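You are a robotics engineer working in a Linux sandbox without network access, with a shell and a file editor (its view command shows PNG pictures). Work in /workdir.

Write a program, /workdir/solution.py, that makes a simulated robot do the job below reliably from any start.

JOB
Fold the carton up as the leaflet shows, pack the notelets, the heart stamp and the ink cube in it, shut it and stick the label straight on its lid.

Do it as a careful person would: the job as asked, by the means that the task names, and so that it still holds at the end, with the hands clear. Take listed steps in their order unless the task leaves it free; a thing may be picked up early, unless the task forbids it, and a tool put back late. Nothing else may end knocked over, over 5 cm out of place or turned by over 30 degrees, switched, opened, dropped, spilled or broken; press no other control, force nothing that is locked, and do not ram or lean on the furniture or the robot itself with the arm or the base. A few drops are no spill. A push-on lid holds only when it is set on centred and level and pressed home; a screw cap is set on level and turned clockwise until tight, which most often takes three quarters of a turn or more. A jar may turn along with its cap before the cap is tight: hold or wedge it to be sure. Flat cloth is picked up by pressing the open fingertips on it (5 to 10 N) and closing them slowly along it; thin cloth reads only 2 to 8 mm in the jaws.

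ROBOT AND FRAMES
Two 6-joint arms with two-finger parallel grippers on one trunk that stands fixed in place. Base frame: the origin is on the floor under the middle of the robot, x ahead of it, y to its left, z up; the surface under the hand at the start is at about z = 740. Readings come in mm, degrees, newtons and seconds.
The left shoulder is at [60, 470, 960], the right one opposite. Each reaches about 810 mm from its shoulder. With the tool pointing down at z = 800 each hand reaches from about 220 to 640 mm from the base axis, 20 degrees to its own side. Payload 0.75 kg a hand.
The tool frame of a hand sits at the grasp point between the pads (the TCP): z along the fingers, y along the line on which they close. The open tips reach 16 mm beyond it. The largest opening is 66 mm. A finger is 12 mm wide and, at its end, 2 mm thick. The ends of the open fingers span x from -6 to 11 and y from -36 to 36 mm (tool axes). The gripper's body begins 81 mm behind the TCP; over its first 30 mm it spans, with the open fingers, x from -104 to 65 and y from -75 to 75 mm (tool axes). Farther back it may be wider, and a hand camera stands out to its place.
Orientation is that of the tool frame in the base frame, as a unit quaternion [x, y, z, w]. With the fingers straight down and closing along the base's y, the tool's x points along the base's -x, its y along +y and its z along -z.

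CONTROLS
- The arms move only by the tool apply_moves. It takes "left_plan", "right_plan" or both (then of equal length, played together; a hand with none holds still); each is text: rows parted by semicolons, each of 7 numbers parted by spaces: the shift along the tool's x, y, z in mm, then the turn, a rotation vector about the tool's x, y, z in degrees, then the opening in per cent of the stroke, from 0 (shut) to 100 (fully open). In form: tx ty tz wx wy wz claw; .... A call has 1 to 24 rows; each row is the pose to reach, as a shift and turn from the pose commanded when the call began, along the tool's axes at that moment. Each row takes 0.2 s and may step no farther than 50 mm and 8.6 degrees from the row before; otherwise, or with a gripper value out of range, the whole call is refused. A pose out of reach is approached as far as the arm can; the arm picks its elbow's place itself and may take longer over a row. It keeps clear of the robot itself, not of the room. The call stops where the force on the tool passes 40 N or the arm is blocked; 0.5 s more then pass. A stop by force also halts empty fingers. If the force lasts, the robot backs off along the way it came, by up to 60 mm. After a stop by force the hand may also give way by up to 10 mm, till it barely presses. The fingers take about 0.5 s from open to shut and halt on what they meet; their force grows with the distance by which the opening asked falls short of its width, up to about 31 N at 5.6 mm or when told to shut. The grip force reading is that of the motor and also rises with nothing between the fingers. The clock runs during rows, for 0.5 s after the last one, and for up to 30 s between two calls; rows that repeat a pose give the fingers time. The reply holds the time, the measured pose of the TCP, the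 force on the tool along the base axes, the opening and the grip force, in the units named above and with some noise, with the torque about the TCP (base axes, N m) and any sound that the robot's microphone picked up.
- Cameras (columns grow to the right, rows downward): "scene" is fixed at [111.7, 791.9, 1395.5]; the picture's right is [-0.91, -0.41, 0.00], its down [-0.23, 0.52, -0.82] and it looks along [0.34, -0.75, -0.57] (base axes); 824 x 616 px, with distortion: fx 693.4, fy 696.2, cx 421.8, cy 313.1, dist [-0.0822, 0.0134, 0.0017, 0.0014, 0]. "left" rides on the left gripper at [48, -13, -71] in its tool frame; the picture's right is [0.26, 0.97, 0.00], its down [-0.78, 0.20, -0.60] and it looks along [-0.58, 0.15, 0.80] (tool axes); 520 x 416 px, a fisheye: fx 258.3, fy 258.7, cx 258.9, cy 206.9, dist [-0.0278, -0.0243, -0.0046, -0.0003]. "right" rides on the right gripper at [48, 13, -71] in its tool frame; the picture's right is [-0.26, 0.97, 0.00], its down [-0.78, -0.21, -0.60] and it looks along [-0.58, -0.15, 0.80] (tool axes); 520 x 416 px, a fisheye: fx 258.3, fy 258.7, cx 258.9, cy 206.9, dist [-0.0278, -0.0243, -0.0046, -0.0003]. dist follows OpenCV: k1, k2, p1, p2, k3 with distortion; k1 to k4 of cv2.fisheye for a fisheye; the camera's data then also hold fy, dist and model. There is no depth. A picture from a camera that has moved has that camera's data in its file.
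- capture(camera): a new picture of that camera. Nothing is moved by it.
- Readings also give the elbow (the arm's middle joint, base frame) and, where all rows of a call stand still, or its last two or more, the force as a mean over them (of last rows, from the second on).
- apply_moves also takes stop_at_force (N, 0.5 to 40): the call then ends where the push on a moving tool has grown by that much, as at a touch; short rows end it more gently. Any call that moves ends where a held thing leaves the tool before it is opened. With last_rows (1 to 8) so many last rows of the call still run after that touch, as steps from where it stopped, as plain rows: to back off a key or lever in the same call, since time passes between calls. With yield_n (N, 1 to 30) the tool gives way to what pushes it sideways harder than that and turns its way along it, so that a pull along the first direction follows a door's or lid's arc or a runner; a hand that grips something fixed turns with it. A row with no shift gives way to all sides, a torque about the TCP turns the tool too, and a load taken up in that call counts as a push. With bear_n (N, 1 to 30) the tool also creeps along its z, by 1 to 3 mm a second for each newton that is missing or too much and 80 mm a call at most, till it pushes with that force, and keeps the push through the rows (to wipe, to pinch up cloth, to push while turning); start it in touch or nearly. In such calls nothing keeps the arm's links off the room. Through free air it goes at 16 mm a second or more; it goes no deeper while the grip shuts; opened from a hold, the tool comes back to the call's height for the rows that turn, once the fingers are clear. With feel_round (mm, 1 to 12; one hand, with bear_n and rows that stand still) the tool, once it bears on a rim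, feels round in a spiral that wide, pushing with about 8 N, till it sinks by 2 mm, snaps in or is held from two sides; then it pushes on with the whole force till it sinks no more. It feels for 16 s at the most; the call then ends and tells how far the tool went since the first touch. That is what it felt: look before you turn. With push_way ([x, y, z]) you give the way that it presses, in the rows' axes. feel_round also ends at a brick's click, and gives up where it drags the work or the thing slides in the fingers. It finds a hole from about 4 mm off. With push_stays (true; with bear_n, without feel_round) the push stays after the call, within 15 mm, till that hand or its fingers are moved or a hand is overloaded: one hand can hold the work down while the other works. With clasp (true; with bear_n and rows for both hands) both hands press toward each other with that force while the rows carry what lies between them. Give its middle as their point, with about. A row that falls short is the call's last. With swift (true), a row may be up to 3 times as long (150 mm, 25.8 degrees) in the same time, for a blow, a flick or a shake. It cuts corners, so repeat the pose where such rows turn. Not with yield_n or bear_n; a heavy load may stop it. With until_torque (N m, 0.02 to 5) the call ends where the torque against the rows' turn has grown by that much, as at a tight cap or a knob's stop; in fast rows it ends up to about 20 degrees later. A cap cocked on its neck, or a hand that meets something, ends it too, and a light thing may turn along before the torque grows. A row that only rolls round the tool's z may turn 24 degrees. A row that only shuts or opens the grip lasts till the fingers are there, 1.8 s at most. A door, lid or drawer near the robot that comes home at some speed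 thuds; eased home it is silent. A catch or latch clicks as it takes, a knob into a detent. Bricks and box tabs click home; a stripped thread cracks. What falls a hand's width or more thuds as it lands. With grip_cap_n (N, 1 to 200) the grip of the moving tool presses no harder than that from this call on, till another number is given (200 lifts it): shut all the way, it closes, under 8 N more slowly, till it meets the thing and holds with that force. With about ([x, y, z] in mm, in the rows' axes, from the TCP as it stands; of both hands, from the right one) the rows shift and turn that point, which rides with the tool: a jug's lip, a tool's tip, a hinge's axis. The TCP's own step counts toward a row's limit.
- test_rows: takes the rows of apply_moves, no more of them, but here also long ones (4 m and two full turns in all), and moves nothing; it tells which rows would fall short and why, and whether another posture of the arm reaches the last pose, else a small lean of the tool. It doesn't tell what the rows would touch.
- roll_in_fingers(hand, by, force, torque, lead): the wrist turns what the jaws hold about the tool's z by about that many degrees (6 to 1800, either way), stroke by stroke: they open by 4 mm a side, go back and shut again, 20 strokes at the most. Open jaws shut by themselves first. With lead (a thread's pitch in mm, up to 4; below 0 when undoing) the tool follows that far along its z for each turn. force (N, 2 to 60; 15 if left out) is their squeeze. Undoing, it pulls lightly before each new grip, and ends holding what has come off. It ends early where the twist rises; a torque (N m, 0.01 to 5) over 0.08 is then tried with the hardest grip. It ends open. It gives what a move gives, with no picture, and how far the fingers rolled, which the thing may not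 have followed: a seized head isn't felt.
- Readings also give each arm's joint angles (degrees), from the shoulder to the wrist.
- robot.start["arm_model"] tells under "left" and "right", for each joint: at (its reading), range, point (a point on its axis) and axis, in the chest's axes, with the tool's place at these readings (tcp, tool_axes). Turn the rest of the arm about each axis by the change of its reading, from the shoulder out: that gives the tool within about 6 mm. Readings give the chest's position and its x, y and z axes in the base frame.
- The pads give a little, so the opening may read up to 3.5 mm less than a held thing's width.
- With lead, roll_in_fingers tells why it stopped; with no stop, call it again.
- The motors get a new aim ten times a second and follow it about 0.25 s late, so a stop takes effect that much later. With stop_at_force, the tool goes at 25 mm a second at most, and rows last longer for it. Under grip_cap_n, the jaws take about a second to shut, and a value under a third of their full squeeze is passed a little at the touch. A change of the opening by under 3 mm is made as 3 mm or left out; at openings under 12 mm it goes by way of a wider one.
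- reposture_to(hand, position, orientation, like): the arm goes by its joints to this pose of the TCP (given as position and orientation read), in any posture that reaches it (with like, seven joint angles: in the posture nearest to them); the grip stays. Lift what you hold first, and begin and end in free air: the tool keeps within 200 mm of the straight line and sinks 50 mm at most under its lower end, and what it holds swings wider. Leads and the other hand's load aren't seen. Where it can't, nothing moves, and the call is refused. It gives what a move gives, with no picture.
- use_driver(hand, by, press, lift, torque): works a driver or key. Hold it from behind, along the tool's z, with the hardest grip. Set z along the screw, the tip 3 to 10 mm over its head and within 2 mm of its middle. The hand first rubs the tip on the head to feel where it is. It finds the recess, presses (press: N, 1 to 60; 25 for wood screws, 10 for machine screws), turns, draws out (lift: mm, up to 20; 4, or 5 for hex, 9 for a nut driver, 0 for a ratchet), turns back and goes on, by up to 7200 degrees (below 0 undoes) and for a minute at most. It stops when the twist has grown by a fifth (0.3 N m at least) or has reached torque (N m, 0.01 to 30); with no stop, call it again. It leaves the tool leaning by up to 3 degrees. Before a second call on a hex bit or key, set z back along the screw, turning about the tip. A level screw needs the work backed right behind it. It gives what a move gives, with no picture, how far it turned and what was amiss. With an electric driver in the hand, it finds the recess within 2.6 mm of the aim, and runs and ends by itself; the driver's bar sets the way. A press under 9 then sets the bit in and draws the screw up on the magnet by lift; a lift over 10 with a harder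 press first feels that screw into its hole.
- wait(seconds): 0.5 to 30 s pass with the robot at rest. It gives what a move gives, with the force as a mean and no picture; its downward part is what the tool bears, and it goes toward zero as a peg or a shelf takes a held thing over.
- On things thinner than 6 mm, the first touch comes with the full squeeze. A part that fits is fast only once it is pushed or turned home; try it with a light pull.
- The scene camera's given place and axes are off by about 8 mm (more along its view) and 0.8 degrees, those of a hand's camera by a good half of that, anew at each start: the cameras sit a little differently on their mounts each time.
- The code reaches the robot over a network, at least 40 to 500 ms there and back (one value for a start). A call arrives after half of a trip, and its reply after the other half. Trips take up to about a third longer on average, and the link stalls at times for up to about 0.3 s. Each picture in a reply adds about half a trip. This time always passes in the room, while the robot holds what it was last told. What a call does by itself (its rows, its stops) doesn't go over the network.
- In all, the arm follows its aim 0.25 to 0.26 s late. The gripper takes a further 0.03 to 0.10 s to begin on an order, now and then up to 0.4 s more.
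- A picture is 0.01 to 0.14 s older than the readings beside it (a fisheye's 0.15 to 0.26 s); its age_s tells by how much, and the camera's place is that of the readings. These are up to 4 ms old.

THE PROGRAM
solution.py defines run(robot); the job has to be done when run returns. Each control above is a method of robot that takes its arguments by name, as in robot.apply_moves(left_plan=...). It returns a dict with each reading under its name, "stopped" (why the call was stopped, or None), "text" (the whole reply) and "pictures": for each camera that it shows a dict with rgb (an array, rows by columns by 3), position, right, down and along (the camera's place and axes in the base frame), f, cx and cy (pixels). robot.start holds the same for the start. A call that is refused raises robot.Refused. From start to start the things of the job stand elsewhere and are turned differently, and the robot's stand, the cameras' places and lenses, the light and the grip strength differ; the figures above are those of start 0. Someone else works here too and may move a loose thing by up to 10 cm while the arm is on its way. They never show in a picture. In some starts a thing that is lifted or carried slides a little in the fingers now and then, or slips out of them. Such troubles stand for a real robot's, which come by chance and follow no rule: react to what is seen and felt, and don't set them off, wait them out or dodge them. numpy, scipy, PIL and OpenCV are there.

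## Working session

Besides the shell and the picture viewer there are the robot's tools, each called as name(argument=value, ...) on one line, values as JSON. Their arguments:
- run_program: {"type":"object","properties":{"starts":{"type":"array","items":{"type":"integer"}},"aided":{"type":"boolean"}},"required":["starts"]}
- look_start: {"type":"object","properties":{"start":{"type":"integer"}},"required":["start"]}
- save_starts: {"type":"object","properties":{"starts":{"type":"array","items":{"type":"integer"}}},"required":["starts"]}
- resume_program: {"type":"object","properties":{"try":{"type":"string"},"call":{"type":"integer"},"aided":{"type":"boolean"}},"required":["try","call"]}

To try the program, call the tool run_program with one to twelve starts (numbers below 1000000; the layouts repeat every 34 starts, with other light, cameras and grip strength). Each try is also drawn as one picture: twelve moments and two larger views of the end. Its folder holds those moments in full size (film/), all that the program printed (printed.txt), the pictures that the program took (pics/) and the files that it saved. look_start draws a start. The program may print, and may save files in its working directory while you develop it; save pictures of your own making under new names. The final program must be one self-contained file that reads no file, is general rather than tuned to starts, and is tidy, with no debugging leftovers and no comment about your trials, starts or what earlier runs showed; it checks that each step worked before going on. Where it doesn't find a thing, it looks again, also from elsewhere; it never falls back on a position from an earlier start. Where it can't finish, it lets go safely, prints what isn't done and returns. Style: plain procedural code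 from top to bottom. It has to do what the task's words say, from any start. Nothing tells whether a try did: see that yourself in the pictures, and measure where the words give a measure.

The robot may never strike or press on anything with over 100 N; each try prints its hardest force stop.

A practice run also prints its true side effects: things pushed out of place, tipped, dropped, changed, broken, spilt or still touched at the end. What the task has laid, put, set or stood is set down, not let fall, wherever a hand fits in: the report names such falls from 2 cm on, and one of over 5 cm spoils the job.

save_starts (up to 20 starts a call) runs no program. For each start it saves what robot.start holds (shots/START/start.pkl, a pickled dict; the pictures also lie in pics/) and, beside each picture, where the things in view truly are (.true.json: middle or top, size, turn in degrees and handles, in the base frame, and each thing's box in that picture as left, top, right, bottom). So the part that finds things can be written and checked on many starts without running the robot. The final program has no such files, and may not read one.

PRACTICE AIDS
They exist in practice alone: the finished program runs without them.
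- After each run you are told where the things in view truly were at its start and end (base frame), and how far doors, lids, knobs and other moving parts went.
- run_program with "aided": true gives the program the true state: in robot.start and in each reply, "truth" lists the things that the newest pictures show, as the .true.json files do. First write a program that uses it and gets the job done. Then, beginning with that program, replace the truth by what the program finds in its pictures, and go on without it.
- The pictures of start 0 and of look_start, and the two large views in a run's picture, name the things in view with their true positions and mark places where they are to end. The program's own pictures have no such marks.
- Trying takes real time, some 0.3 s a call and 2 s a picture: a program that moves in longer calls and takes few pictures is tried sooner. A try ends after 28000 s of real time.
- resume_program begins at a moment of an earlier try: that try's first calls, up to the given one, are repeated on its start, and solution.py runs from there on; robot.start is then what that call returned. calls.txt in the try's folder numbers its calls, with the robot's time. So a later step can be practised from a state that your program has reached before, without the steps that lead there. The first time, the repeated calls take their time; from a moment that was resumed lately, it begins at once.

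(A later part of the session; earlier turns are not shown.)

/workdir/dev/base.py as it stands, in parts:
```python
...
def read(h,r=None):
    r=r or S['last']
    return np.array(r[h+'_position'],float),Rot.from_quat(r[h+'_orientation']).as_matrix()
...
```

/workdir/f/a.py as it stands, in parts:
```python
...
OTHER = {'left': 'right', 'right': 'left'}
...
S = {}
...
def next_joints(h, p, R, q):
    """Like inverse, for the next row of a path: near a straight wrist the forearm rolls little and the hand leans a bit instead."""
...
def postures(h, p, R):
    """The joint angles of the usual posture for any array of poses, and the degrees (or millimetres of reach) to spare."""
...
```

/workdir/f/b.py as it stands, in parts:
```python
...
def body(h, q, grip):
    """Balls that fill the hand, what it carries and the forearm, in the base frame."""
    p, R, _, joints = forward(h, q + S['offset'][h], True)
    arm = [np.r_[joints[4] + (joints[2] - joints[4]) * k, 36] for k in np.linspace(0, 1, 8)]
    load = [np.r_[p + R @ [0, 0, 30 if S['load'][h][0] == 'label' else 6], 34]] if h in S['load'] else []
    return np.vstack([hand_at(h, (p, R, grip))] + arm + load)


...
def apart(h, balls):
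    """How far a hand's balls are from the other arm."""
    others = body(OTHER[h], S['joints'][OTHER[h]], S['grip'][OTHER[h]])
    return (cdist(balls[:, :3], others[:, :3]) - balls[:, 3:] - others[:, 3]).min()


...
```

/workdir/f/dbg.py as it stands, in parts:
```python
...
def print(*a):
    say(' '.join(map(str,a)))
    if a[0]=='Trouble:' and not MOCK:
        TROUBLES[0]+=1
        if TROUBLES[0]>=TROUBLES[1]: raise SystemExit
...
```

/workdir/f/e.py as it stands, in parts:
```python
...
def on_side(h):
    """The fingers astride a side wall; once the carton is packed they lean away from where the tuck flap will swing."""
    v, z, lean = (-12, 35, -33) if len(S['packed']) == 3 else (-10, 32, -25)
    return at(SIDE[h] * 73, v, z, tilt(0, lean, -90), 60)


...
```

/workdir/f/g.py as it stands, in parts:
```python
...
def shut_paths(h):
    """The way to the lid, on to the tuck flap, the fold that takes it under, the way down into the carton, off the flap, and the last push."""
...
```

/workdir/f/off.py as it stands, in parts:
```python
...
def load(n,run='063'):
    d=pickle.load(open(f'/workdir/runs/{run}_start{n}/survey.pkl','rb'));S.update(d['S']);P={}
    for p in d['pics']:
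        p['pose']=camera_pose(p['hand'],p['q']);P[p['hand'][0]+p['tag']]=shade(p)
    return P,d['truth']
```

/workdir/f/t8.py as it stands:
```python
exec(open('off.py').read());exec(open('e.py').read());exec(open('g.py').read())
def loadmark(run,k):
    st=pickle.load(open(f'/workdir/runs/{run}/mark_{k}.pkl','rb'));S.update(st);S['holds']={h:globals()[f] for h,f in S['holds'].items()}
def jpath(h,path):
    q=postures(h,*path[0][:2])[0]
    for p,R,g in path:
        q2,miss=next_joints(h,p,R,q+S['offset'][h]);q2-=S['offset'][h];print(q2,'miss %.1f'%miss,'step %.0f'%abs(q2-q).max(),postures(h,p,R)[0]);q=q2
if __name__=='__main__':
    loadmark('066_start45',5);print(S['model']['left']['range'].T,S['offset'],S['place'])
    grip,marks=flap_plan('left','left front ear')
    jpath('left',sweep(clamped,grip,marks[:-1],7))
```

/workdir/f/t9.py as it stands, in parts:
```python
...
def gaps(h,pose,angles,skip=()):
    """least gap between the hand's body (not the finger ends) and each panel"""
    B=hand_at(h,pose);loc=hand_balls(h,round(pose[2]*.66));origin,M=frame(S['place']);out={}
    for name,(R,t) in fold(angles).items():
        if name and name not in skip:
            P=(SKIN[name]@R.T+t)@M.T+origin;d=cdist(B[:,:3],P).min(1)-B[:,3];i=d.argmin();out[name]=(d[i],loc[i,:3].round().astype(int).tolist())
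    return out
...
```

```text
truly, at the end (base frame, mm): carton inside top [365.0, 159.0, 742.0], turned -78.0 degrees; label middle [368.0, 139.0, 790.0], turned -78.0 degrees; carton left wall top middle [345.0, 230.0, 791.0], turned to 95.6 degrees (shut 90.0, open 0.0); label feeder middle [418.0, 358.0, 777.0], turned -123.0 degrees; carton left lid wing middle [347.0, 224.0, 771.0], turned to 88.8 degrees (shut 90.0, open 0.0); carton left outer wall middle [345.0, 232.0, 766.0], turned to 89.5 degrees (shut 90.0, open 0.0); carton lid middle [361.0, 158.0, 789.0], turned to 91.4 degrees (shut 90.0, open 0.0); carton back wall middle [405.0, 167.0, 766.0], turned to 91.2 degrees (shut 90.0, open 0.0); carton front wall middle [315.0, 148.0, 766.0], turned to 89.3 degrees (shut 90.0, open 0.0); carton tuck flap middle [317.0, 149.0, 765.0], turned to 88.1 degrees (shut 90.0, open 0.0); gift box parts board middle [492.0, -320.0, 743.0], turned -91.0 degrees; carton right wall top middle [376.0, 86.0, 791.0], turned to 89.8 degrees (shut 90.0, open 0.0); carton right lid wing middle [375.0, 91.0, 771.0], turned to 88.8 degrees (shut 90.0, open 0.0); carton right inner wall middle [375.0, 88.0, 767.0], turned to 89.3 degrees (shut 90.0, open 0.0); carton right outer wall middle [376.0, 83.0, 766.0], turned to 89.4 degrees (shut 90.0, open 0.0)
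truly, parts that move: carton left outer wall turns from 90 (shut) to 0 (open) degrees: -0 at the start, -14.9 to 90.5 on the way, 89.5 at the end; carton left front ear turns from 90 (shut) to 0 (open) degrees: -0 at the start, -39.9 to 144.6 on the way, 89.4 at the end; carton front wall turns from 90 (shut) to 0 (open) degrees: 0 at the start, -1.1 to 156.7 on the way, 89.3 at the end; carton left wall top turns from 90 (shut) to 0 (open) degrees: -0 at the start, -2 to 99.4 on the way, 95.6 at the end; carton left back ear turns from 90 (shut) to 0 (open) degrees: 0 at the start, -74.9 to 147.3 on the way, 89.4 at the end; carton back wall turns from 90 (shut) to 0 (open) degrees: -0 at the start, -0 to 98.2 on the way, 91.2 at the end; carton left inner wall turns from 90 (shut) to 0 (open) degrees: -0 at the start, -0 to 107 on the way, 83.5 at the end; carton right inner wall turns from 90 (shut) to 0 (open) degrees: -0 at the start, -0 to 106.9 on the way, 89.3 at the end
end call 745 t 1451

start 148: the program ran to its end; ended at 1478 s after 762 calls; force stops 0; side effects: none; picture: runs/078_start148/film.png
truly, at the start (base frame, mm): carton middle [387.0, -72.0, 741.0], turned -87.0 degrees; notelets middle [373.0, -398.0, 755.0], turned -153.0 degrees; carton inside top [391.0, -72.0, 742.0], turned -87.0 degrees; heart stamp middle [399.0, -484.0, 757.0], turned -164.0 degrees; ink cube middle [444.0, -552.0, 755.0], turned -151.0 degrees; label middle [337.0, 250.0, 815.0], turned -62.0 degrees; carton left front ear middle [314.0, 17.0, 741.0], turned to -0.0 degrees (shut 90.0, open 0.0); carton front wall middle [317.0, -76.0, 741.0], turned to 0.0 degrees (shut 90.0, open 0.0); carton left outer wall middle [382.0, 29.0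, 741.0], turned to -0.0 degrees (shut 90.0, open 0.0); carton left wall top middle [381.0, 56.0, 741.0], turned to -0.0 degrees (shut 90.0, open 0.0); carton left inner wall middle [380.0, 82.0, 741.0], turned to -0.0 degrees (shut 90.0, open 0.0); carton right front ear middle [322.0, -168.0, 741.0], turned to -0.0 degrees (shut 90.0, open 0.0); carton left back ear middle [452.0, 24.0, 741.0], turned to 0.0 degrees (shut 90.0, open 0.0); carton back wall middle [458.0, -69.0, 741.0], turned to -0.0 degrees (shut 90.0, open 0.0); carton right outer wall middle [392.0, -173.0, 741.0], turned to -0.0 degrees (shut 90.0, open 0.0); gift box parts board middle [406.0, -476.0, 743.0], turned -157.0 degrees
truly, at the end (base frame, mm): carton inside top [377.0, 32.0, 742.0], turned -98.0 degrees; label middle [368.0, 14.0, 790.0], turned -97.0 degrees; label feeder middle [380.0, 272.0, 777.0], turned -62.0 degrees; carton left wall top middle [383.0, 106.0, 791.0], turned to 91.2 degrees (shut 90.0, open 0.0); carton left outer wall middle [383.0, 108.0, 766.0], turned to 89.5 degrees (shut 90.0, open 0.0); gift box parts board middle [406.0, -476.0, 743.0], turned -157.0 degrees; carton left lid wing middle [382.0, 100.0, 771.0], turned to 88.8 degrees (shut 90.0, open 0.0); carton left inner wall middle [383.0, 103.0, 767.0], turned to 88.0 degrees (shut 90.0, open 0.0); carton right wall top middle [363.0, -40.0, 791.0], turned to 89.1 degrees (shut 90.0, open 0.0); carton lid middle [373.0, 33.0, 789.0], turned to 91.4 degrees (shut 90.0, open 0.0); carton right outer wall middle [363.0, -43.0, 766.0], turned to 89.4 degrees (shut 90.0, open 0.0); carton right lid wing middle [364.0, -34.0, 771.0], turned to 88.8 degrees (shut 90.0, open 0.0); carton right inner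 wall middle [364.0, -37.0, 767.0], turned to 90.1 degrees (shut 90.0, open 0.0); carton front wall middle [327.0, 39.0, 766.0], turned to 89.3 degrees (shut 90.0, open 0.0); carton back wall middle [418.0, 27.0, 766.0], turned to 91.2 degrees (shut 90.0, open 0.0)
truly, parts that move: carton left front ear turns from 90 (shut) to 0 (open) degrees: -0 at the start, -55.8 to 141.3 on the way, 89.4 at the end; carton front wall turns from 90 (shut) to 0 (open) degrees: 0 at the start, -1.9 to 161.3 on the way, 89.3 at the end; carton left outer wall turns from 90 (shut) to 0 (open) degrees: -0 at the start, -12.6 to 90.4 on the way, 89.5 at the end; carton left wall top turns from 90 (shut) to 0 (open) degrees: -0 at the start, -1.4 to 98.5 on the way, 91.2 at the end; carton left inner wall turns from 90 (shut) to 0 (open) degrees: -0 at the start, -0 to 106.9 on the way, 88 at the end; carton right front ear turns from 90 (shut) to 0 (open) degrees: -0 at the start, -56.1 to 139.8 on the way, 89.4 at the end; carton left back ear turns from 90 (shut) to 0 (open) degrees: 0 at the start, -74.7 to 148.5 on the way, 89.4 at the end; carton back wall turns from 90 (shut) to 0 (open) degrees: -0 at the start, -0 to 97.1 on the way, 91.2 at the end
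end call 762 t 1478

start 149: the program ran to its end; ended at 1495 s after 765 calls; force stops 0; side effects: none; picture: runs/078_start149/film.png
truly, at the start (base frame, mm): carton middle [366.0, -27.0, 741.0], turned -68.0 degrees; notelets middle [302.0, -222.0, 757.0], turned -169.0 degrees; carton inside top [369.0, -26.0, 742.0], turned -68.0 degrees; heart stamp middle [303.0, -312.0, 758.0], turned -180.0 degrees; ink cube middle [328.0, -389.0, 756.0], turned -167.0 degrees; label middle [346.0, 416.0, 815.0], turned -120.0 degrees; carton left front ear middle [267.0, 33.0, 741.0], turned to -0.0 degrees (shut 90.0, open 0.0); carton left outer wall middle [328.0, 66.0, 741.0], turned to -0.0 degrees (shut 90.0, open 0.0); carton left wall top middle [318.0, 92.0, 741.0], turned to -0.0 degrees (shut 90.0, open 0.0); carton left inner wall middle [308.0, 116.0, 741.0], turned to -0.0 degrees (shut 90.0, open 0.0); gift box parts board middle [312.0, -306.0, 744.0], turned -173.0 degrees; carton front wall middle [300.0, -54.0, 741.0], turned to -0.0 degrees (shut 90.0, open 0.0); carton left back ear middle [396.0, 84.0, 741.0], turned to 0.0 degrees (shut 90.0, open 0.0); carton back wall middle [432.0, -1.0, 741.0], turned to 0.0 degrees (shut 90.0, open 0.0); carton right inner wall middle [423.0, -171.0, 741.0], turned to -0.0 degrees (shut 90.0, open 0.0); carton left lid wing middle [466.0, 105.0, 741.0], turned to 0.0 degrees (shut 90.0, open 0.0)
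truly, at the end (base frame, mm): carton inside top [337.0, 109.0, 742.0], turned -71.0 degrees; label middle [342.0, 90.0, 790.0], turned -71.0 degrees; label feeder middle [387.0, 392.0, 777.0], turned -120.0 degrees; carton left wall top middle [309.0, 177.0, 791.0], turned to 88.0 degrees (shut 90.0, open 0.0); gift box parts board middle [310.0, -305.0, 743.0], turned -172.0 degrees; carton left lid wing middle [311.0, 172.0, 771.0], turned to 88.8 degrees (shut 90.0, open 0.0); carton left outer wall middle [308.0, 179.0, 766.0], turned to 89.4 degrees (shut 90.0, open 0.0); carton left inner wall middle [310.0, 175.0, 767.0], turned to 91.1 degrees (shut 90.0, open 0.0); carton lid middle [333.0, 108.0, 789.0], turned to 91.4 degrees (shut 90.0, open 0.0); carton back wall middle [376.0, 123.0, 766.0], turned to 91.2 degrees (shut 90.0, open 0.0); carton tuck flap middle [291.0, 93.0, 765.0], turned to 88.0 degrees (shut 90.0, open 0.0); carton front wall middle [289.0, 92.0, 766.0], turned to 89.3 degrees (shut 90.0, open 0.0); carton right wall top middle [357.0, 38.0, 791.0], turned to 88.4 degrees (shut 90.0, open 0.0); carton right lid wing middle [355.0, 43.0, 771.0], turned to 88.8 degrees (shut 90.0, open 0.0); carton right inner wall middle [356.0, 41.0, 767.0], turned to 90.8 degrees (shut 90.0, open 0.0); carton right outer wall middle [358.0, 36.0, 766.0], turned to 89.4 degrees (shut 90.0, open 0.0)
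truly, parts that move: carton left front ear turns from 90 (shut) to 0 (open) degrees: -0 at the start, -33.6 to 143.9 on the way, 89.4 at the end; carton left outer wall turns from 90 (shut) to 0 (open) degrees: -0 at the start, -11.2 to 90.5 on the way, 89.4 at the end; carton left wall top turns from 90 (shut) to 0 (open) degrees: -0 at the start, -1.9 to 99.7 on the way, 88 at the end; carton left inner wall turns from 90 (shut) to 0 (open) degrees: -0 at the start, -0 to 108.4 on the way, 91.1 at the end; carton front wall turns from 90 (shut) to 0 (open) degrees: -0 at the start, -1.5 to 154.9 on the way, 89.3 at the end; carton left back ear turns from 90 (shut) to 0 (open) degrees: 0 at the start, -76.9 to 148.6 on the way, 89.4 at the end; carton back wall turns from 90 (shut) to 0 (open) degrees: 0 at the start, 0 to 99.3 on the way, 91.2 at the end; carton right inner wall turns from 90 (shut) to 0 (open) degrees: -0 at the start, -0 to 107.5 on the way, 90.8 at the end
end call 765 t 1495

start 152: the program ran to its end; ended at 1532 s after 883 calls; force stops 1, the hardest at 40 N; side effects: none; picture: runs/078_start152/film.png
truly, at the start (base frame, mm): carton middle [351.0, 63.0, 741.0], turned -72.0 degrees; notelets middle [301.0, -247.0, 755.0], turned -90.0 degrees; carton inside top [355.0, 65.0, 742.0], turned -72.0 degrees; heart stamp middle [390.0, -264.0, 757.0], turned -101.0 degrees; ink cube middle [470.0, -255.0, 755.0], turned -88.0 degrees; label middle [342.0, 370.0, 815.0], turned -66.0 degrees; carton left back ear middle [389.0, 173.0, 741.0], turned to 0.0 degrees (shut 90.0, open 0.0); carton back wall middle [419.0, 85.0, 741.0], turned to -0.0 degrees (shut 90.0, open 0.0); carton left outer wall middle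 [320.0, 160.0, 741.0], turned to -0.0 degrees (shut 90.0, open 0.0); carton right inner wall middle [398.0, -84.0, 741.0], turned to -0.0 degrees (shut 90.0, open 0.0); gift box parts board middle [385.0, -254.0, 743.0], turned -94.0 degrees; carton left lid wing middle [460.0, 188.0, 741.0], turned to 0.0 degrees (shut 90.0, open 0.0); carton left wall top middle [312.0, 186.0, 741.0], turned to -0.0 degrees (shut 90.0, open 0.0); carton lid middle [485.0, 106.0, 741.0], turned to -0.0 degrees (shut 90.0, open 0.0); carton right wall top middle [390.0, -59.0, 741.0], turned to -0.0 degrees (shut 90.0, open 0.0); carton left inner wall middle [304.0, 211.0, 741.0], turned to -0.0 degrees (shut 90.0, open 0.0)
truly, at the end (base frame, mm): carton inside top [374.0, 73.0, 742.0], turned -74.0 degrees; label middle [377.0, 55.0, 790.0], turned -73.0 degrees; label feeder middle [385.0, 390.0, 777.0], turned -66.0 degrees; carton left wall top middle [349.0, 143.0, 791.0], turned to 95.6 degrees (shut 90.0, open 0.0); gift box parts board middle [385.0, -254.0, 743.0], turned -94.0 degrees; carton left outer wall middle [349.0, 145.0, 766.0], turned to 89.5 degrees (shut 90.0, open 0.0); carton left lid wing middle [351.0, 137.0, 771.0], turned to 88.7 degrees (shut 90.0, open 0.0); carton left inner wall middle [350.0, 140.0, 766.0], turned to 83.5 degrees (shut 90.0, open 0.0); carton lid middle [370.0, 72.0, 789.0], turned to 91.2 degrees (shut 90.0, open 0.0); carton back wall middle [414.0, 85.0, 766.0], turned to 91.2 degrees (shut 90.0, open 0.0); carton tuck flap middle [328.0, 60.0, 765.0], turned to 88.3 degrees (shut 90.0, open 0.0); carton front wall middle [326.0, 59.0, 766.0], turned to 89.3 degrees (shut 90.0, open 0.0); carton right wall top middle [391.0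, 2.0, 791.0], turned to 95.2 degrees (shut 90.0, open 0.0); carton right lid wing middle [389.0, 7.0, 771.0], turned to 88.7 degrees (shut 90.0, open 0.0); carton right inner wall middle [390.0, 4.0, 766.0], turned to 83.9 degrees (shut 90.0, open 0.0); carton right outer wall middle [392.0, -1.0, 766.0], turned to 89.5 degrees (shut 90.0, open 0.0)
truly, parts that move: carton left back ear turns from 90 (shut) to 0 (open) degrees: 0 at the start, -74.4 to 148 on the way, 89.4 at the end; carton back wall turns from 90 (shut) to 0 (open) degrees: -0 at the start, -0 to 97.5 on the way, 91.2 at the end; carton left outer wall turns from 90 (shut) to 0 (open) degrees: -0 at the start, -11.6 to 90.5 on the way, 89.5 at the end; carton right inner wall turns from 90 (shut) to 0 (open) degrees: -0 at the start, -0 to 96.5 on the way, 83.9 at the end; carton left lid wing turns from 90 (shut) to 0 (open) degrees: 0 at the start, -21.7 to 144.6 on the way, 88.7 at the end; carton left wall top turns from 90 (shut) to 0 (open) degrees: -0 at the start, -2.9 to 97 on the way, 95.6 at the end; carton lid turns from 90 (shut) to 0 (open) degrees: -0 at the start, -74.1 to 91.5 on the way, 91.2 at the end; carton right wall top turns from 90 (shut) to 0 (open) degrees: -0 at the start, -2.3 to 102.8 on the way, 95.2 at the end
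Trouble: it found no way there; nothing moved
Trouble: stopped in row 3 (right hand): the force on the tool passed its limit at 40 N (the readings are from 
Trouble: the lid does not come up between the fingers
Trouble: the lid does not stay shut
end call 882 t 1532

start 153: the program ran to its end; ended at 1310 s after 710 calls; force stops 0; side effects: none; picture: runs/078_start153/film.png
truly, at the start (base frame, mm): carton middle [330.0, -12.0, 741.0], turned -121.0 degrees; notelets middle [322.0, -383.0, 755.0], turned -81.0 degrees; carton inside top [333.0, -14.0, 742.0], turned -121.0 degrees; heart stamp middle [412.0, -386.0, 757.0], turned -92.0 degrees; ink cube middle [491.0, -365.0, 755.0], turned -79.0 degrees; label middle [290.0, 323.0, 815.0], turned -88.0 degrees; gift box parts board middle [407.0, -377.0, 743.0], turned -85.0 degrees; carton front wall middle [269.0, 24.0, 741.0], turned to 0.0 degrees (shut 90.0, open 0.0); carton right lid wing middle [408.0, -158.0, 741.0], turned to 0.0 degrees (shut 90.0, open 0.0); carton left front ear middle [318.0, 103.0, 741.0], turned to -0.0 degrees (shut 90.0, open 0.0); carton right front ear middle [223.0, -57.0, 741.0], turned to -0.0 degrees (shut 90.0, open 0.0); carton right back ear middle [342.0, -128.0, 741.0], turned to 0.0 degrees (shut 90.0, open 0.0); carton left outer wall middle [382.0, 75.0, 741.0], turned to -0.0 degrees (shut 90.0, open 0.0); carton right outer wall middle [278.0, -99.0, 741.0], turned to -0.0 degrees (shut 90.0, open 0.0); carton right inner wall middle [251.0, -145.0, 741.0], turned to -0.0 degrees (shut 90.0, open 0.0); carton back wall middle [391.0, -49.0, 741.0], turned to -0.0 degrees (shut 90.0, open 0.0)
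truly, at the end (base frame, mm): carton inside top [385.0, 29.0, 742.0], turned -68.0 degrees; label middle [391.0, 8.0, 790.0], turned -67.0 degrees; label feeder middle [338.0, 324.0, 777.0], turned -88.0 degrees; gift box parts board middle [407.0, -377.0, 743.0], turned -86.0 degrees; carton left wall top middle [354.0, 96.0, 791.0], turned to 86.4 degrees (shut 90.0, open 0.0); carton left outer wall middle [353.0, 98.0, 766.0], turned to 89.5 degrees (shut 90.0, open 0.0); carton left lid wing middle [356.0, 90.0, 771.0], turned to 88.8 degrees (shut 90.0, open 0.0); carton left inner wall middle [355.0, 93.0, 767.0], turned to 92.7 degrees (shut 90.0, open 0.0); carton right wall top middle [409.0, -41.0, 791.0], turned to 89.6 degrees (shut 90.0, open 0.0); carton lid middle [382.0, 28.0, 789.0], turned to 91.3 degrees (shut 90.0, open 0.0); carton right outer wall middle [410.0, -43.0, 766.0], turned to 89.4 degrees (shut 90.0, open 0.0); carton right lid wing middle [407.0, -35.0, 771.0], turned to 88.8 degrees (shut 90.0, open 0.0); carton right inner wall middle [408.0, -38.0, 767.0], turned to 89.6 degrees (shut 90.0, open 0.0); carton back wall middle [424.0, 45.0, 766.0], turned to 91.2 degrees (shut 90.0, open 0.0); carton tuck flap middle [340.0, 11.0, 765.0], turned to 88.2 degrees (shut 90.0, open 0.0); carton front wall middle [339.0, 10.0, 766.0], turned to 89.3 degrees (shut 90.0, open 0.0)
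truly, parts that move: carton front wall turns from 90 (shut) to 0 (open) degrees: 0 at the start, -1.6 to 155.8 on the way, 89.3 at the end; carton right lid wing turns from 90 (shut) to 0 (open) degrees: 0 at the start, -14.9 to 143.8 on the way, 88.8 at the end; carton left front ear turns from 90 (shut) to 0 (open) degrees: -0 at the start, -35.1 to 140.5 on the way, 89.4 at the end; carton right front ear turns from 90 (shut) to 0 (open) degrees: -0 at the start, -35.8 to 147.5 on the way, 89.4 at the end; carton right back ear turns from 90 (shut) to 0 (open) degrees: 0 at the start, -45.4 to 146.3 on the way, 89.4 at the end; carton left outer wall turns from 90 (shut) to 0 (open) degrees: -0 at the start, -9.1 to 90.7 on the way, 89.5 at the end; carton right outer wall turns from 90 (shut) to 0 (open) degrees: -0 at the start, -13.1 to 90.5 on the way, 89.4 at the end; carton right inner wall turns from 90 (shut) to 0 (open) degrees: -0 at the start, -0 to 106.1 on the way, 89.6 at the end
end call 710 t 1310

start 157: the program ran to its end; ended at 1484 s after 832 calls; force stops 0; side effects: none; picture: runs/078_start157/film.png
truly, at the start (base frame, mm): carton middle [347.0, 53.0, 741.0], turned -103.0 degrees; notelets middle [422.0, -401.0, 755.0], turned -22.0 degrees; carton inside top [351.0, 53.0, 742.0], turned -103.0 degrees; heart stamp middle [470.0, -325.0, 757.0], turned -33.0 degrees; ink cube middle [492.0, -247.0, 755.0], turned -20.0 degrees; label middle [438.0, 457.0, 815.0], turned -95.0 degrees; carton front wall middle [278.0, 69.0, 741.0], turned to 0.0 degrees (shut 90.0, open 0.0); carton left front ear middle [301.0, 160.0, 741.0], turned to -0.0 degrees (shut 90.0, open 0.0); carton left outer wall middle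 [370.0, 152.0, 741.0], turned to -0.0 degrees (shut 90.0, open 0.0); carton right front ear middle [259.0, -22.0, 741.0], turned to -0.0 degrees (shut 90.0, open 0.0); carton left wall top middle [376.0, 178.0, 741.0], turned to -0.0 degrees (shut 90.0, open 0.0); carton left inner wall middle [382.0, 204.0, 741.0], turned to -0.0 degrees (shut 90.0, open 0.0); carton right outer wall middle [324.0, -45.0, 741.0], turned to -0.0 degrees (shut 90.0, open 0.0); carton back wall middle [416.0, 38.0, 741.0], turned to -0.0 degrees (shut 90.0, open 0.0); carton left back ear middle [435.0, 129.0, 741.0], turned to 0.0 degrees (shut 90.0, open 0.0); carton right wall top middle [318.0, -72.0, 741.0], turned to -0.0 degrees (shut 90.0, open 0.0)
truly, at the end (base frame, mm): carton middle [512.0, -11.0, 741.0], turned -92.0 degrees; notelets middle [503.0, 13.0, 751.0], turned 85.0 degrees; carton inside top [516.0, -11.0, 742.0], turned -92.0 degrees; heart stamp middle [482.0, -44.0, 753.0], turned -2.0 degrees; ink cube middle [515.0, -44.0, 751.0], turned -2.0 degrees; label middle [438.0, 457.0, 815.0], turned -95.0 degrees; gift box parts board middle [459.0, -325.0, 743.0], turned -26.0 degrees; label feeder middle [486.0, 452.0, 777.0], turned -95.0 degrees; carton right lid wing middle [506.0, -79.0, 801.0], turned to 87.7 degrees (shut 90.0, open 0.0); carton right wall top middle [509.0, -85.0, 791.0], turned to 88.8 degrees (shut 90.0, open 0.0); carton left lid wing middle [511.0, 57.0, 801.0], turned to 87.7 degrees (shut 90.0, open 0.0); carton left wall top middle [514.0, 63.0, 791.0], turned to 87.7 degrees (shut 90.0, open 0.0); carton tuck flap middle [461.0, -9.0, 834.0], turned to 49.9 degrees (shut 90.0, open 0.0); carton right outer wall middle [509.0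, -87.0, 766.0], turned to 89.5 degrees (shut 90.0, open 0.0); carton left outer wall middle [515.0, 65.0, 766.0], turned to 89.5 degrees (shut 90.0, open 0.0); carton lid middle [519.0, -11.0, 816.0], turned to 55.1 degrees (shut 90.0, open 0.0)
truly, parts that move: carton front wall turns from 90 (shut) to 0 (open) degrees: 0 at the start, -1.5 to 155.3 on the way, 90.9 at the end; carton left front ear turns from 90 (shut) to 0 (open) degrees: -0 at the start, -35.1 to 144.9 on the way, 89.4 at the end; carton left outer wall turns from 90 (shut) to 0 (open) degrees: -0 at the start, -13.8 to 90.8 on the way, 89.5 at the end; carton right front ear turns from 90 (shut) to 0 (open) degrees: -0 at the start, -34 to 140.8 on the way, 89.4 at the end; carton left wall top turns from 90 (shut) to 0 (open) degrees: -0 at the start, -2 to 94.4 on the way, 87.7 at the end; carton left inner wall turns from 90 (shut) to 0 (open) degrees: -0 at the start, -0 to 108.4 on the way, 91.5 at the end; carton right outer wall turns from 90 (shut) to 0 (open) degrees: -0 at the start, -12.6 to 90.5 on the way, 89.5 at the end; carton back wall turns from 90 (shut) to 0 (open) degrees: -0 at the start, -0 to 96.7 on the way, 91.3 at the end
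Trouble: the edge of the left front ear does not come up
Trouble: the lid does not stay shut
Trouble: the lid does not stay shut
Trouble: the side wall is not between the fingers
Trouble: the lid does not stay shut
Trouble: the lid does not stay shut
Not done: shutting the lid; sticking the label on; pressing the label down
end call 832 t 1484

start 159: the program ran to its end; ended at 1718 s after 974 calls; force stops 0; side effects: none; picture: runs/078_start159/film.png
truly, at the start (base frame, mm): carton middle [319.0, 20.0, 741.0], turned -100.0 degrees; notelets middle [369.0, -329.0, 755.0], turned -101.0 degrees; carton inside top [323.0, 19.0, 742.0], turned -100.0 degrees; heart stamp middle [454.0, -362.0, 757.0], turned -112.0 degrees; ink cube middle [535.0, -368.0, 755.0], turned -99.0 degrees; label middle [296.0, 391.0, 815.0], turned -77.0 degrees; gift box parts board middle [452.0, -351.0, 743.0], turned -105.0 degrees; carton left outer wall middle [337.0, 119.0, 741.0], turned to -0.0 degrees (shut 90.0, open 0.0); carton left back ear middle [403.0, 99.0, 741.0], turned to 0.0 degrees (shut 90.0, open 0.0); carton left wall top middle [342.0, 146.0, 741.0], turned to -0.0 degrees (shut 90.0, open 0.0); carton back wall middle [389.0, 7.0, 741.0], turned to -0.0 degrees (shut 90.0, open 0.0); carton left front ear middle [267.0, 124.0, 741.0], turned to -0.0 degrees (shut 90.0, open 0.0); carton left inner wall middle [346.0, 172.0, 741.0], turned to -0.0 degrees (shut 90.0, open 0.0); carton front wall middle [249.0, 32.0, 741.0], turned to 0.0 degrees (shut 90.0, open 0.0); carton right lid wing middle [443.0, -90.0, 741.0], turned to 0.0 degrees (shut 90.0, open 0.0); carton right inner wall middle [291.0, -133.0, 741.0], turned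 to -0.0 degrees (shut 90.0, open 0.0)
truly, at the end (base frame, mm): carton inside top [424.0, 139.0, 742.0], turned -64.0 degrees; label middle [313.0, 395.0, 816.0], turned -78.0 degrees; carton left wall top middle [389.0, 204.0, 791.0], turned to 95.5 degrees (shut 90.0, open 0.0); label feeder middle [343.0, 401.0, 777.0], turned -77.0 degrees; carton left lid wing middle [391.0, 199.0, 771.0], turned to 88.8 degrees (shut 90.0, open 0.0); carton left outer wall middle [388.0, 206.0, 766.0], turned to 89.5 degrees (shut 90.0, open 0.0); carton lid middle [421.0, 138.0, 789.0], turned to 91.4 degrees (shut 90.0, open 0.0); gift box parts board middle [452.0, -351.0, 743.0], turned -105.0 degrees; carton front wall middle [379.0, 118.0, 766.0], turned to 89.3 degrees (shut 90.0, open 0.0); carton tuck flap middle [381.0, 118.0, 765.0], turned to 88.0 degrees (shut 90.0, open 0.0); carton right wall top middle [452.0, 71.0, 791.0], turned to 90.0 degrees (shut 90.0, open 0.0); carton right lid wing middle [450.0, 76.0, 771.0], turned to 88.8 degrees (shut 90.0, open 0.0); carton right inner wall middle [451.0, 74.0, 767.0], turned to 89.2 degrees (shut 90.0, open 0.0); carton right outer wall middle [453.0, 69.0, 766.0], turned to 89.4 degrees (shut 90.0, open 0.0); gift box leaflet middle [659.0, 129.0, 873.0], turned -83.0 degrees
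truly, parts that move: carton left outer wall turns from 90 (shut) to 0 (open) degrees: -0 at the start, -10.7 to 90.5 on the way, 89.5 at the end; carton left back ear turns from 90 (shut) to 0 (open) degrees: 0 at the start, -73.2 to 148.2 on the way, 89.4 at the end; carton left wall top turns from 90 (shut) to 0 (open) degrees: -0 at the start, -2.5 to 97.4 on the way, 95.5 at the end; carton back wall turns from 90 (shut) to 0 (open) degrees: -0 at the start, -0 to 99.1 on the way, 91.2 at the end; carton left front ear turns from 90 (shut) to 0 (open) degrees: -0 at the start, -36.7 to 142.8 on the way, 89.4 at the end; carton left inner wall turns from 90 (shut) to 0 (open) degrees: -0 at the start, -0 to 107 on the way, 83.7 at the end; carton front wall turns from 90 (shut) to 0 (open) degrees: 0 at the start, -1.7 to 155.7 on the way, 89.3 at the end; carton right lid wing turns from 90 (shut) to 0 (open) degrees: 0 at the start, 0 to 145 on the way, 88.8 at the end
Trouble: the lid does not come up between the fingers
Trouble: the lid does not come up between the fingers
Trouble: the label is not seen on the lid
Trouble: the label is not seen on the lid
Trouble: the label is not seen on the lid
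Trouble: the label is not seen on the lid
Trouble: the label is not seen on the lid
Not done: pressing the label down
end call 974 t 1718
```

```bash
cd /workdir/runs; for r in 078_start1*; do echo "$r $(grep -B0 -A3 '#19' $r/loud.txt | grep drag | tail -1 | cut -c1-70) $(awk '/^#19/{f=1} f&&/ q0/{l=$0} /\[.shut_lid., .travel.\]/{print l; exit}' $r/log.txt | cut -c1-70)"; grep "\['shut_lid'\]" $r/log.txt | head -1 | sed "s/[][']//g; s/  */ /g" | cut -c1-150; done
```

```text
078_start136    drag [361.  12. -70.] -> [368.  56. -80.] r:wall cost 1  [644] l q0.84 [366  11 -72] eNone li -41/nan
 647 shut_lid l-23.1 40.9 126.2 e-8.1 26.3 -3.7 w49.9 g15 f-9. 13. 1. r 71.4 -12.8 39.4 e-2. -3.1 -0.3 w6.7 g20 f-3. -4. 6. 
078_start137    drag [416. -10. -69.] -> [404.  56. -70.] l:side cost 4  [626] l q0.81 [399  59 -70] eNone li -38/nan
 629 shut_lid l-22.7 40. 132.1 e-7.7 25.4 2.2 w51.4 g18 f-4. 9. 3. r 69.4 -10.4 41.5 e-2.1 -2.1 -0.1 w6.3 g21 f-1. 0. 5. 
078_start138  
078_start142   [634] l q0.81 [379  15 -71] eNone li -40/nan
 637 shut_lid l-16.2 18.4 128.9 e-1.2 3.9 -0.9 w48.0 g0 f-14. 10. 0. r 74.5 -10.2 37.9 e 0.8 -0.3 -0.2 w5.8 g20 f0. 1. 3. 
078_start146    drag [ 346.   -4. -111.] -> [ 368.  -56. -100.] l:wall cost 4  [700] r q0.87 [367 -58 -99] eNone li -39/nan
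 703 shut_lid l-72.3 -16.3 35.6 e 3.6 -4.8 -0.1 w5.9 g20 f-0. 1. -1. r 14.4 16.9 132.6 e-0.6 2.4 2.8 w47.7 g0 f1. 1. 1. 
078_start147    drag [357.  64. -78.] -> [344. 152. -78.] l:lid cost 5  [643] l q0.83 [369  59 -80] eNone li -39/nan
 646 shut_lid l-14.6 14.8 129.6 e 0.4 0.2 -0.3 w48.1 g0 f-13. 9. 0. r 71. -13.2 39.4 e-1.7 -3. -0.2 w6.0 g18 f-1. 1. 4. 
078_start148    drag [ 360.  -61. -101.] -> [ 368.   40. -101.] r:lid cost 2  [661] r q0.87 [368 -58 -98] eNone li -43/nan
 664 shut_lid l-73.7 -10.9 35.9 e 0.3 -0.5 -0.1 w5.8 g21 f-0. 0. 5. r 15.1 16.6 128.3 e 0.1 2.1 -1.5 w48.1 g0 f-12. -8. 2. 
078_start149    drag [370.  -3. -72.] -> [320. 104. -72.] l:lid cost 5  [663] l q0.82 [375  -6 -73] eNone li -39/nan
 666 shut_lid l-16.4 16.8 129.3 e-1.4 2.3 -0.6 w48.1 g0 f-14. 11. 1. r 74.7 -10.3 37.9 e 0.6 -0.4 -0.2 w5.7 g20 f1. 1. 3. 
078_start152    drag [355.  63. -78.] -> [368.  56. -80.] r:wall cost 1  [706] l q0.85 [364  59 -81] eNone li -40/nan
 709 shut_lid l-27.3 36.7 126.6 e-12.3 22.2 -3.3 w49.8 g12 f-4. 8. -1. r 68.2 -17.9 39.2 e-5.1 -5.7 -0. w6.3 g24 f-1. -1. 6. 
078_start153   [619] l q0.82 [377  11 -71] eNone li -41/nan
 622 shut_lid l-16.3 18.7 129.9 e-1.3 4.1 0. w47.9 g0 f-13. 10. 1. r 73.7 -11.7 39.4 e 0.5 -0.2 -0.1 w5.7 g22 f1. 2. 3. 
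078_start157   [669] l q0.80 [367  -4 -72] eNone li -39/nan
 672 shut_lid l-15.7 18.1 128.8 e-0.7 3.6 -1. w48.0 g0 f-13. 10. 1. r74.4 -9.9 36.5 e 0.1 -0.2 -0.1 w5.7 g19 f0. 1. 2. 
078_start159    drag [374.   7. -70.] -> [380.  40. -70.] l:side cost 1  [627] l q0.83 [381  -1 -73] eNone li -39/nan
 630 shut_lid l-23.3 40.9 129.8 e-8.3 26.3 -0.1 w51.6 g14 f-10. 13. 3. r 71.7 -10.4 39.9 e-1.6 -1.5 -0.3 w6.7 g16 f-2. -2. 3. 
```

```bash
cd /workdir/f; cat > t22.py <<'EOF'
exec(open("t8.py").read().rsplit("if __name__",1)[0])
for run,n,h in [('078_start136',644,'left'),('078_start137',626,'left'),('078_start159',627,'left'),('078_start152',706,'left'),('078_start147',643,'left'),('078_start153',619,'left'),('078_start148',661,'right'),('077_start116',728,'right')]:
    loadmark(run,19);d=pickle.load(open(f'/workdir/runs/{run}/trk_{n}.pkl','rb'));S['place'],S['angles']=d['fit'][:2]
    P=shut_paths(h);q=postures(h,*P[0][1][:2])[0];Q=[];gaps=[]
    o=OTHER[h];S['joints'][o]=postures(o,*on_side(o)[:2])[0];S['grip'][o]=9
    for p,R,g in P[1]:
        q2,miss=next_joints(h,p,R,q+S['offset'][h]);q=q2-S['offset'][h];Q.append(q);gaps.append(apart(h,body(h,q,g)))
    Q=np.array(Q);print(run,S['place'],'lid %.0f tuck %.0f'%(S['angles']['lid'],S['angles']['tuck']),'off',S['offset'][h]);print('   q0',Q[0],'qend',Q[-1],'max step',abs(np.diff(Q,axis=0)).max(0),'min q5 %.0f'%Q[:,4].min(),'gap %.0f'%min(gaps))
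print(S['model']['left']['range'].T)
EOF
python3 t22.py; ./lg 078_start136 640 668 | grep -v "visit, travel" | cut -c1-170
```

```text
078_start136 [366.3  11.  -71.6] lid -41 tuck 65 off [-0.3 -0.4  0.   2.4  0.1  0.1]
   q0 [ 48.5  39.9  70.9   1.5  57.9 -25.5] qend [ 38.2  55.2  48.9  43.5  93.6 -32.8] max step [2.2 5.4 6.3 4.9 5.7 2.3] min q5 58 gap 18
078_start137 [399.   59.2 -70.3] lid -38 tuck 62 off [-0.9 -0.2  0.1  3.6  0.9  3.3]
   q0 [ 43.   36.7  75.9   1.5  55.4 -34. ] qend [ 32.8  53.7  51.4  40.7  95.2 -40.1] max step [2.1 5.7 6.8 4.5 6.1 2.1] min q5 55 gap 18
078_start159 [380.6  -1.  -72.8] lid -39 tuck 60 off [ 0.3  0.  -0.1 -1.   2.2 -3.5]
   q0 [ 47.7  43.5  63.4   5.1  59.5 -23. ] qend [ 37.7  63.2  32.5  47.3  97.9 -24. ] max step [ 2.1  7.2 10.2  5.5  6.7  2.5] min q5 60 gap 18
078_start152 [364.3  59.2 -80.6] lid -40 tuck 64 off [-0.6 -0.5  0.4  3.  -0.3 -3.2]
   q0 [ 44.8  35.2  79.    4.1  55.7 -36.8] qend [ 35.7  54.1  50.8  38.8 101.1 -38.6] max step [1.9 6.3 8.  4.2 6.8 1.6] min q5 56 gap 18
078_start147 [368.9  59.4 -80. ] lid -39 tuck 61 off [ 0.9 -0.1  0.3 -0.7 -1.2  0.5]
   q0 [ 43.2  35.   78.6   7.6  56.8 -40. ] qend [ 33.9  54.3  49.8  42.6 102.2 -41.7] max step [1.9 6.4 8.2 4.3 6.9 1.7] min q5 57 gap 18
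078_start153 [377.3  11.  -71.4] lid -41 tuck 65 off [-0.3 -0.2  0.   2.8 -0.2  2.5]
   q0 [ 47.5  41.2  68.2   1.2  59.5 -28.6] qend [ 37.5  57.6  43.8  43.1  96.  -33.7] max step [2.2 5.8 7.3 5.  5.9 2.1] min q5 59 gap 18
078_start148 [367.9 -58.3 -98.4] lid -43 tuck 68 off [-0.3 -0.5  0.2  0.9 -0.3 -2.5]
   q0 [ 44.1  36.6  77.2   6.3  56.6 -39.1] qend [ 35.5  56.1  47.2  40.7 103.2 -38.8] max step [1.9 6.7 8.9 4.4 7.1 2.1] min q5 57 gap 18
077_start116 [ 366.3  -54.8 -100. ] lid -37 tuck 58 off [ 0.4  0.2 -0.2 -1.   1.1  1.9]
   q0 [ 44.4  34.6  79.    7.8  54.9 -40.6] qend [ 34.9  54.3  49.8  43.1  99.9 -42.6] max step [1.9 6.4 8.2 4.3 6.9 1.7] min q5 55 gap 18
[[-175. -104.    2. -175. -105. -175.]
 [ 175.   70.  178.  175.  126.  175.]]
 640 prepare, touch, go r 71.1 -11.3 39.9 e-1.9 0.7 4.9 w39.1 g0 f-3. -6. 3. 
 641 prepare, touch, go r70.5 -9.8 39.7 e-2.5 2.2 4.7 w5.8 g21 f-4. -6. 2. 
 642 prepare, touch, press r71.2 -9.6 39.6 e 0.7 0.2 -0.1 w5.8 g20 f-0. 1. 2. 
 644 l q0.84 366 11 -72 eNone li -41/nan
 645 shut_lid, travel r74.2 -9.6 39.6 e 0.8 0.1 -0.1 w5.8 g21 f-0. 0. 4. 
 646 shut_lid, go l-15. 82.2 89.9 e-0. -0.3 -1.2 w65.8 g0 f 2. -1. 4. r74.1 -9.5 39.6 e 0.7 0.2 -0.1 w5.8 g20 f-1. -0. 3. 
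 647 shut_lid l-23.1 40.9 126.2 e-8.1 26.3 -3.7 w49.9 g15 f-9. 13. 1. r 71.4 -12.8 39.4 e-2. -3.1 -0.3 w6.7 g20 f-3. -4. 6. 
Trouble: the lid does not come up between the fingers
 648 back_off, press l-23.3 43.9 124.6 e-0.2 3. -1.5 w48.5 g7 f 4. -3. 1. r 71.2 -12.9 39.4 e-2.1 -3.2 -0.3 w6.7 g20 f-2. -3. 4. 
 649 back_off l-22.7 44.8 125.5 e0.6 0.9 0.8 w66.0 g0 f-11. 8. 1. r 71.2 -12.8 39.4 e-2.1 -3.1 -0.3 w6.0 g18 f-2. -3. 4. 
 650 back_off, go r 71.2 -12.7 39.4 e-2.1 -3. -0.3 w6.0 g18 f-1. -1. 4. 
 651 back_off, release, press r 71.2 -12.7 39.4 e-0. 0. 0. w6.0 g18 f-0. 0. -3. 
 652 back_off, release r108.3 -36.6 80.5 e1.8 0.7 3.5 w36.0 g0 f 4. 7. -3. 
 656 l q0.86 361 12 -70 eNone li -13/nan
 drag 361. 12. -70. -> 368. 56. -80. r:wall cost 1
 657 drag, touch, travel r 36.1 -42.7 113.9 e-2.3 3.4 7.6 w32.9 g0 f-4. -5. 1. 
 659 l q0.82 361 12 -69 eNone li -13/nan
 660 drag, touch, go r 31.9 -43.8 45.8 e-0.1 2.2 5.8 w32.9 g0 f2. 0. 3. 
 661 drag, touch, go r 31.4 -43.6 38.5 e-0.6 2.4 6.5 w32.9 g0 f 1. -2. 4. 
 662 drag, touch, go r 30.5 -44.5 35.9 e-1.5 1.5 3.9 w1.7 g20 f3. 2. 6. 
 663 drag, touch, press r 30.7 -44.6 37.4 e 0.2 -0.1 1.5 w1.7 g21 f1. 1. 1. 
 664 drag, stand_aside, travel r 30.7 -44.5 37.4 e 0.2 -0. 1.5 w1.7 g20 f-0. 1. 0. 
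 665 arrange, drag, drag r-16.5 -26.1 41.2 e-0.2 1.7 3.8 w1.7 g21 f-4. -7. 2. 
 666 drag, release, press r 30. -41.2 43.6 e-0.2 1.7 2.4 w1.7 g20 f-3. -5. -1. 
 667 drag, drag, release r 79.2 -39.4 88.8 e2.2 2.2 1.9 w36.7 g0 f 6. 8. -3. 
```

```bash
cd /workdir/runs; /workdir/f/lg 078_start157 669 735 | grep -v "visit, travel\|back_off" | sed 's/shut_lid, //' | cut -c1-150
```

```text
 670 travel r74.5 -9.8 36.5 e 0.2 -0.1 -0.1 w5.7 g19 f1. 1. 3. 
 671 go l-15.2 76.8 93.9 e-0.2 -2.7 0.3 w66.0 g0 f 1. -1. 3. r74.5 -9.8 36.5 e 0.2 -0.1 -0.1 w5.7 g18 f1. 0. 3. 
 672 shut_lid l-15.7 18.1 128.8 e-0.7 3.6 -1. w48.0 g0 f-13. 10. 1. r74.4 -9.9 36.5 e 0.1 -0.2 -0.1 w5.7 g19 f0. 1. 2. 
 673 fold_under l-15.9 12.2 119.7 e-0.9 -3.7 1.5 w31.8 g2 f 4. -6. 4. r74.8 -9.8 36.5 e 0.5 -0.1 -0.1 w5.7 g18 f1. 0. 3. 
 width for 124: 24.1 now 31.8
 width for 128: 22.6 now 31.8
 674 fold_under l-13.9 14.1 124.2 e 1.1 -4.5 9. w22.5 g3 f 4. -5. 11. r75.8 -9.3 36.5 e 1.4 0.3 -0.1 w5.7 g18 f1. 1. 2. 
 width for 124: 18.2 now 22.5
 width for 128: 17.1 now 22.5
 675 fold_under l-13.7 13.5 121.8 e 1.3 -5. 6.7 w17.1 g2 f 3. -4. 5. r75.9 -9.3 36.5 e 1.6 0.3 -0.1 w5.7 g18 f1. 1. 3. 
 width for 124: 16.8 now 17.1
 width for 120: 17.8 now 17.1
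 676 fold_under l-13.7 13.5 121.8 e 1.3 -5. 6.7 w17.1 g2 f 0. -1. 3. r75.9 -9.3 36.5 e 1.6 0.3 -0.1 w5.7 g19 f0. 1. 3. 
 677 release, press l-13.7 13.5 121.8 e 1.3 -5. 6.7 w17.1 g2 f 0. -1. 4. r75.8 -9.3 36.5 e-0.1 0. 0. w5.7 g18 f-1. -3. -4. 
 678 release l-13.9 14.2 121.6 e 1.1 -4.4 6.5 w17.1 g2 f 0. -2. 4. r109.4 -32.8 75.8 e-1.7 1.1 1.7 w36.9 g0 f 4. 7. -4. 
 680 shut_lid l-17.1 -19.7 78.2 e-2.1 2.4 14.9 w16.5 g0 f-2. 5. 0. 
 NOTE 680 stopped stopped in row 10 (left hand): the held thing left the tool; the commanded pose is now the measured one
 681 restate l-16.3 -20.4 74.7 e-1.3 1.7 11.4 w16.5 g1 f 0. -0. 3. 
 682 restate l-16.4 -20.3 74.6 e-1.4 1.8 11.4 w16.5 g0 f 0. -1. 3. 
 683 shut_lid l-16.9 -23.7 57.7 e-1.9 -1.6 -5.6 w16.5 g1 f-0. 3. 3. 
 684 shut_lid l-16.9 -41.7 66.4 e-1.9 1.1 -3.3 w58.5 g1 f 4. -4. -1. 
 685 shut_lid l-18.9 -44.1 52.6 e-3.9 1.4 1.1 w58.2 g0 f-4. 9. 17. 
 686 wait l-18.2 -44.1 52.5 e-3.2 1.4 1. w58.2 g0 f-3. 5. 16. 
 687 press l-17.5 -43.6 53.7 e0.7 0.5 1.2 w58.5 g0 f-4. 6. -0. 
 688 shut_lid l-18. -41.9 111.1 e-0.5 1.7 -2.6 w58.5 g0 f 1. -1. -6. 
 691 l q0.22 382 0 -70 eNone li 56/nan
Trouble: the lid does not stay shut
 700 l q0.64 382 0 -70 eNone li 56/nan
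 702 l q0.66 382 1 -70 eNone li 56/nan
 703 travel 
 704 go l-16.9 -29. 91.3 e-1.9 -0.7 -0.1 w66.0 g0 f 1. -0. 4. 
 705 shut_lid l-16.7 -29.4 90.2 e-1.7 -1.1 -1.2 w48.0 g0 f0. 1. 2. 
 706 fold_under l-18.4 -21.9 76.5 e-3.4 -2.2 -6.7 w31.2 g1 f 2. -5. -0. 
 width for 124: 26.0 now 31.2
 width for 128: 24.5 now 31.2
 707 fold_under l-16.8 -19. 77.9 e-1.8 -3.2 -4.8 w24.3 g0 f 1. -1. 2. 
 width for 124: 25.1 now 24.3
 width for 124: 25.1 now 24.3
 width for 120: 26.6 now 24.3
 708 fold_under l-17.5 -18.7 77.6 e-2.5 -3. -5. w24.0 g0 f1. 0. 2. 
 709 shut_lid l-18. -23.7 58.1 e-3. -1.6 -5.1 w24.3 g0 f-2. 6. 3. 
 710 shut_lid l-18.1 -40.7 65.4 e-3.1 2.2 -4.4 w58.2 g0 f 3. -4. -2. 
 711 shut_lid l-18.6 -43.5 53. e-3.6 2. 1.5 w57.9 g0 f-2. 4. 16. 
 712 wait l-17.9 -43.5 52.8 e-2.9 2. 1.3 w58.2 g0 f-2. 4. 15. 
 713 press l-17.6 -43.3 53.2 e0.3 0.2 0.4 w57.9 g0 f-4. 4. -0. 
 714 shut_lid l-18.3 -42.6 109.3 e-0.7 0.7 -3.8 w58.2 g0 f 1. -1. -5. 
 717 l q0.65 401 1 -75 eNone li 56/nan
Trouble: the lid does not stay shut
 723 l q0.66 402 1 -75 eNone li 56/nan
 drag 402. 1. -75. -> 380. 8. -60. l:side cost 0
 725 drag, touch, travel l-73.3 -26.8 106.1 e-0.4 -1.1 -0.1 w39.9 g0 f 1. -1. 4. 
 727 r q0.70 402 1 -75 eNone li 56/nan
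 728 drag, touch, go l-70.3 -13.8 52.2 e 2.7 -1.8 9.2 w39.3 g0 f-7. 8. 14. 
 729 drag, touch, go l-66.9 -12.3 52. e 6.1 -0.3 17. w39.0 g0 f-7. 8. 21. 
 730 drag, touch, go l-60.6 -12.2 50.8 e12.4 -0.2 15.8 w0.0 g17 f-1. 1. 14. 
Trouble: the side wall is not between the fingers
```

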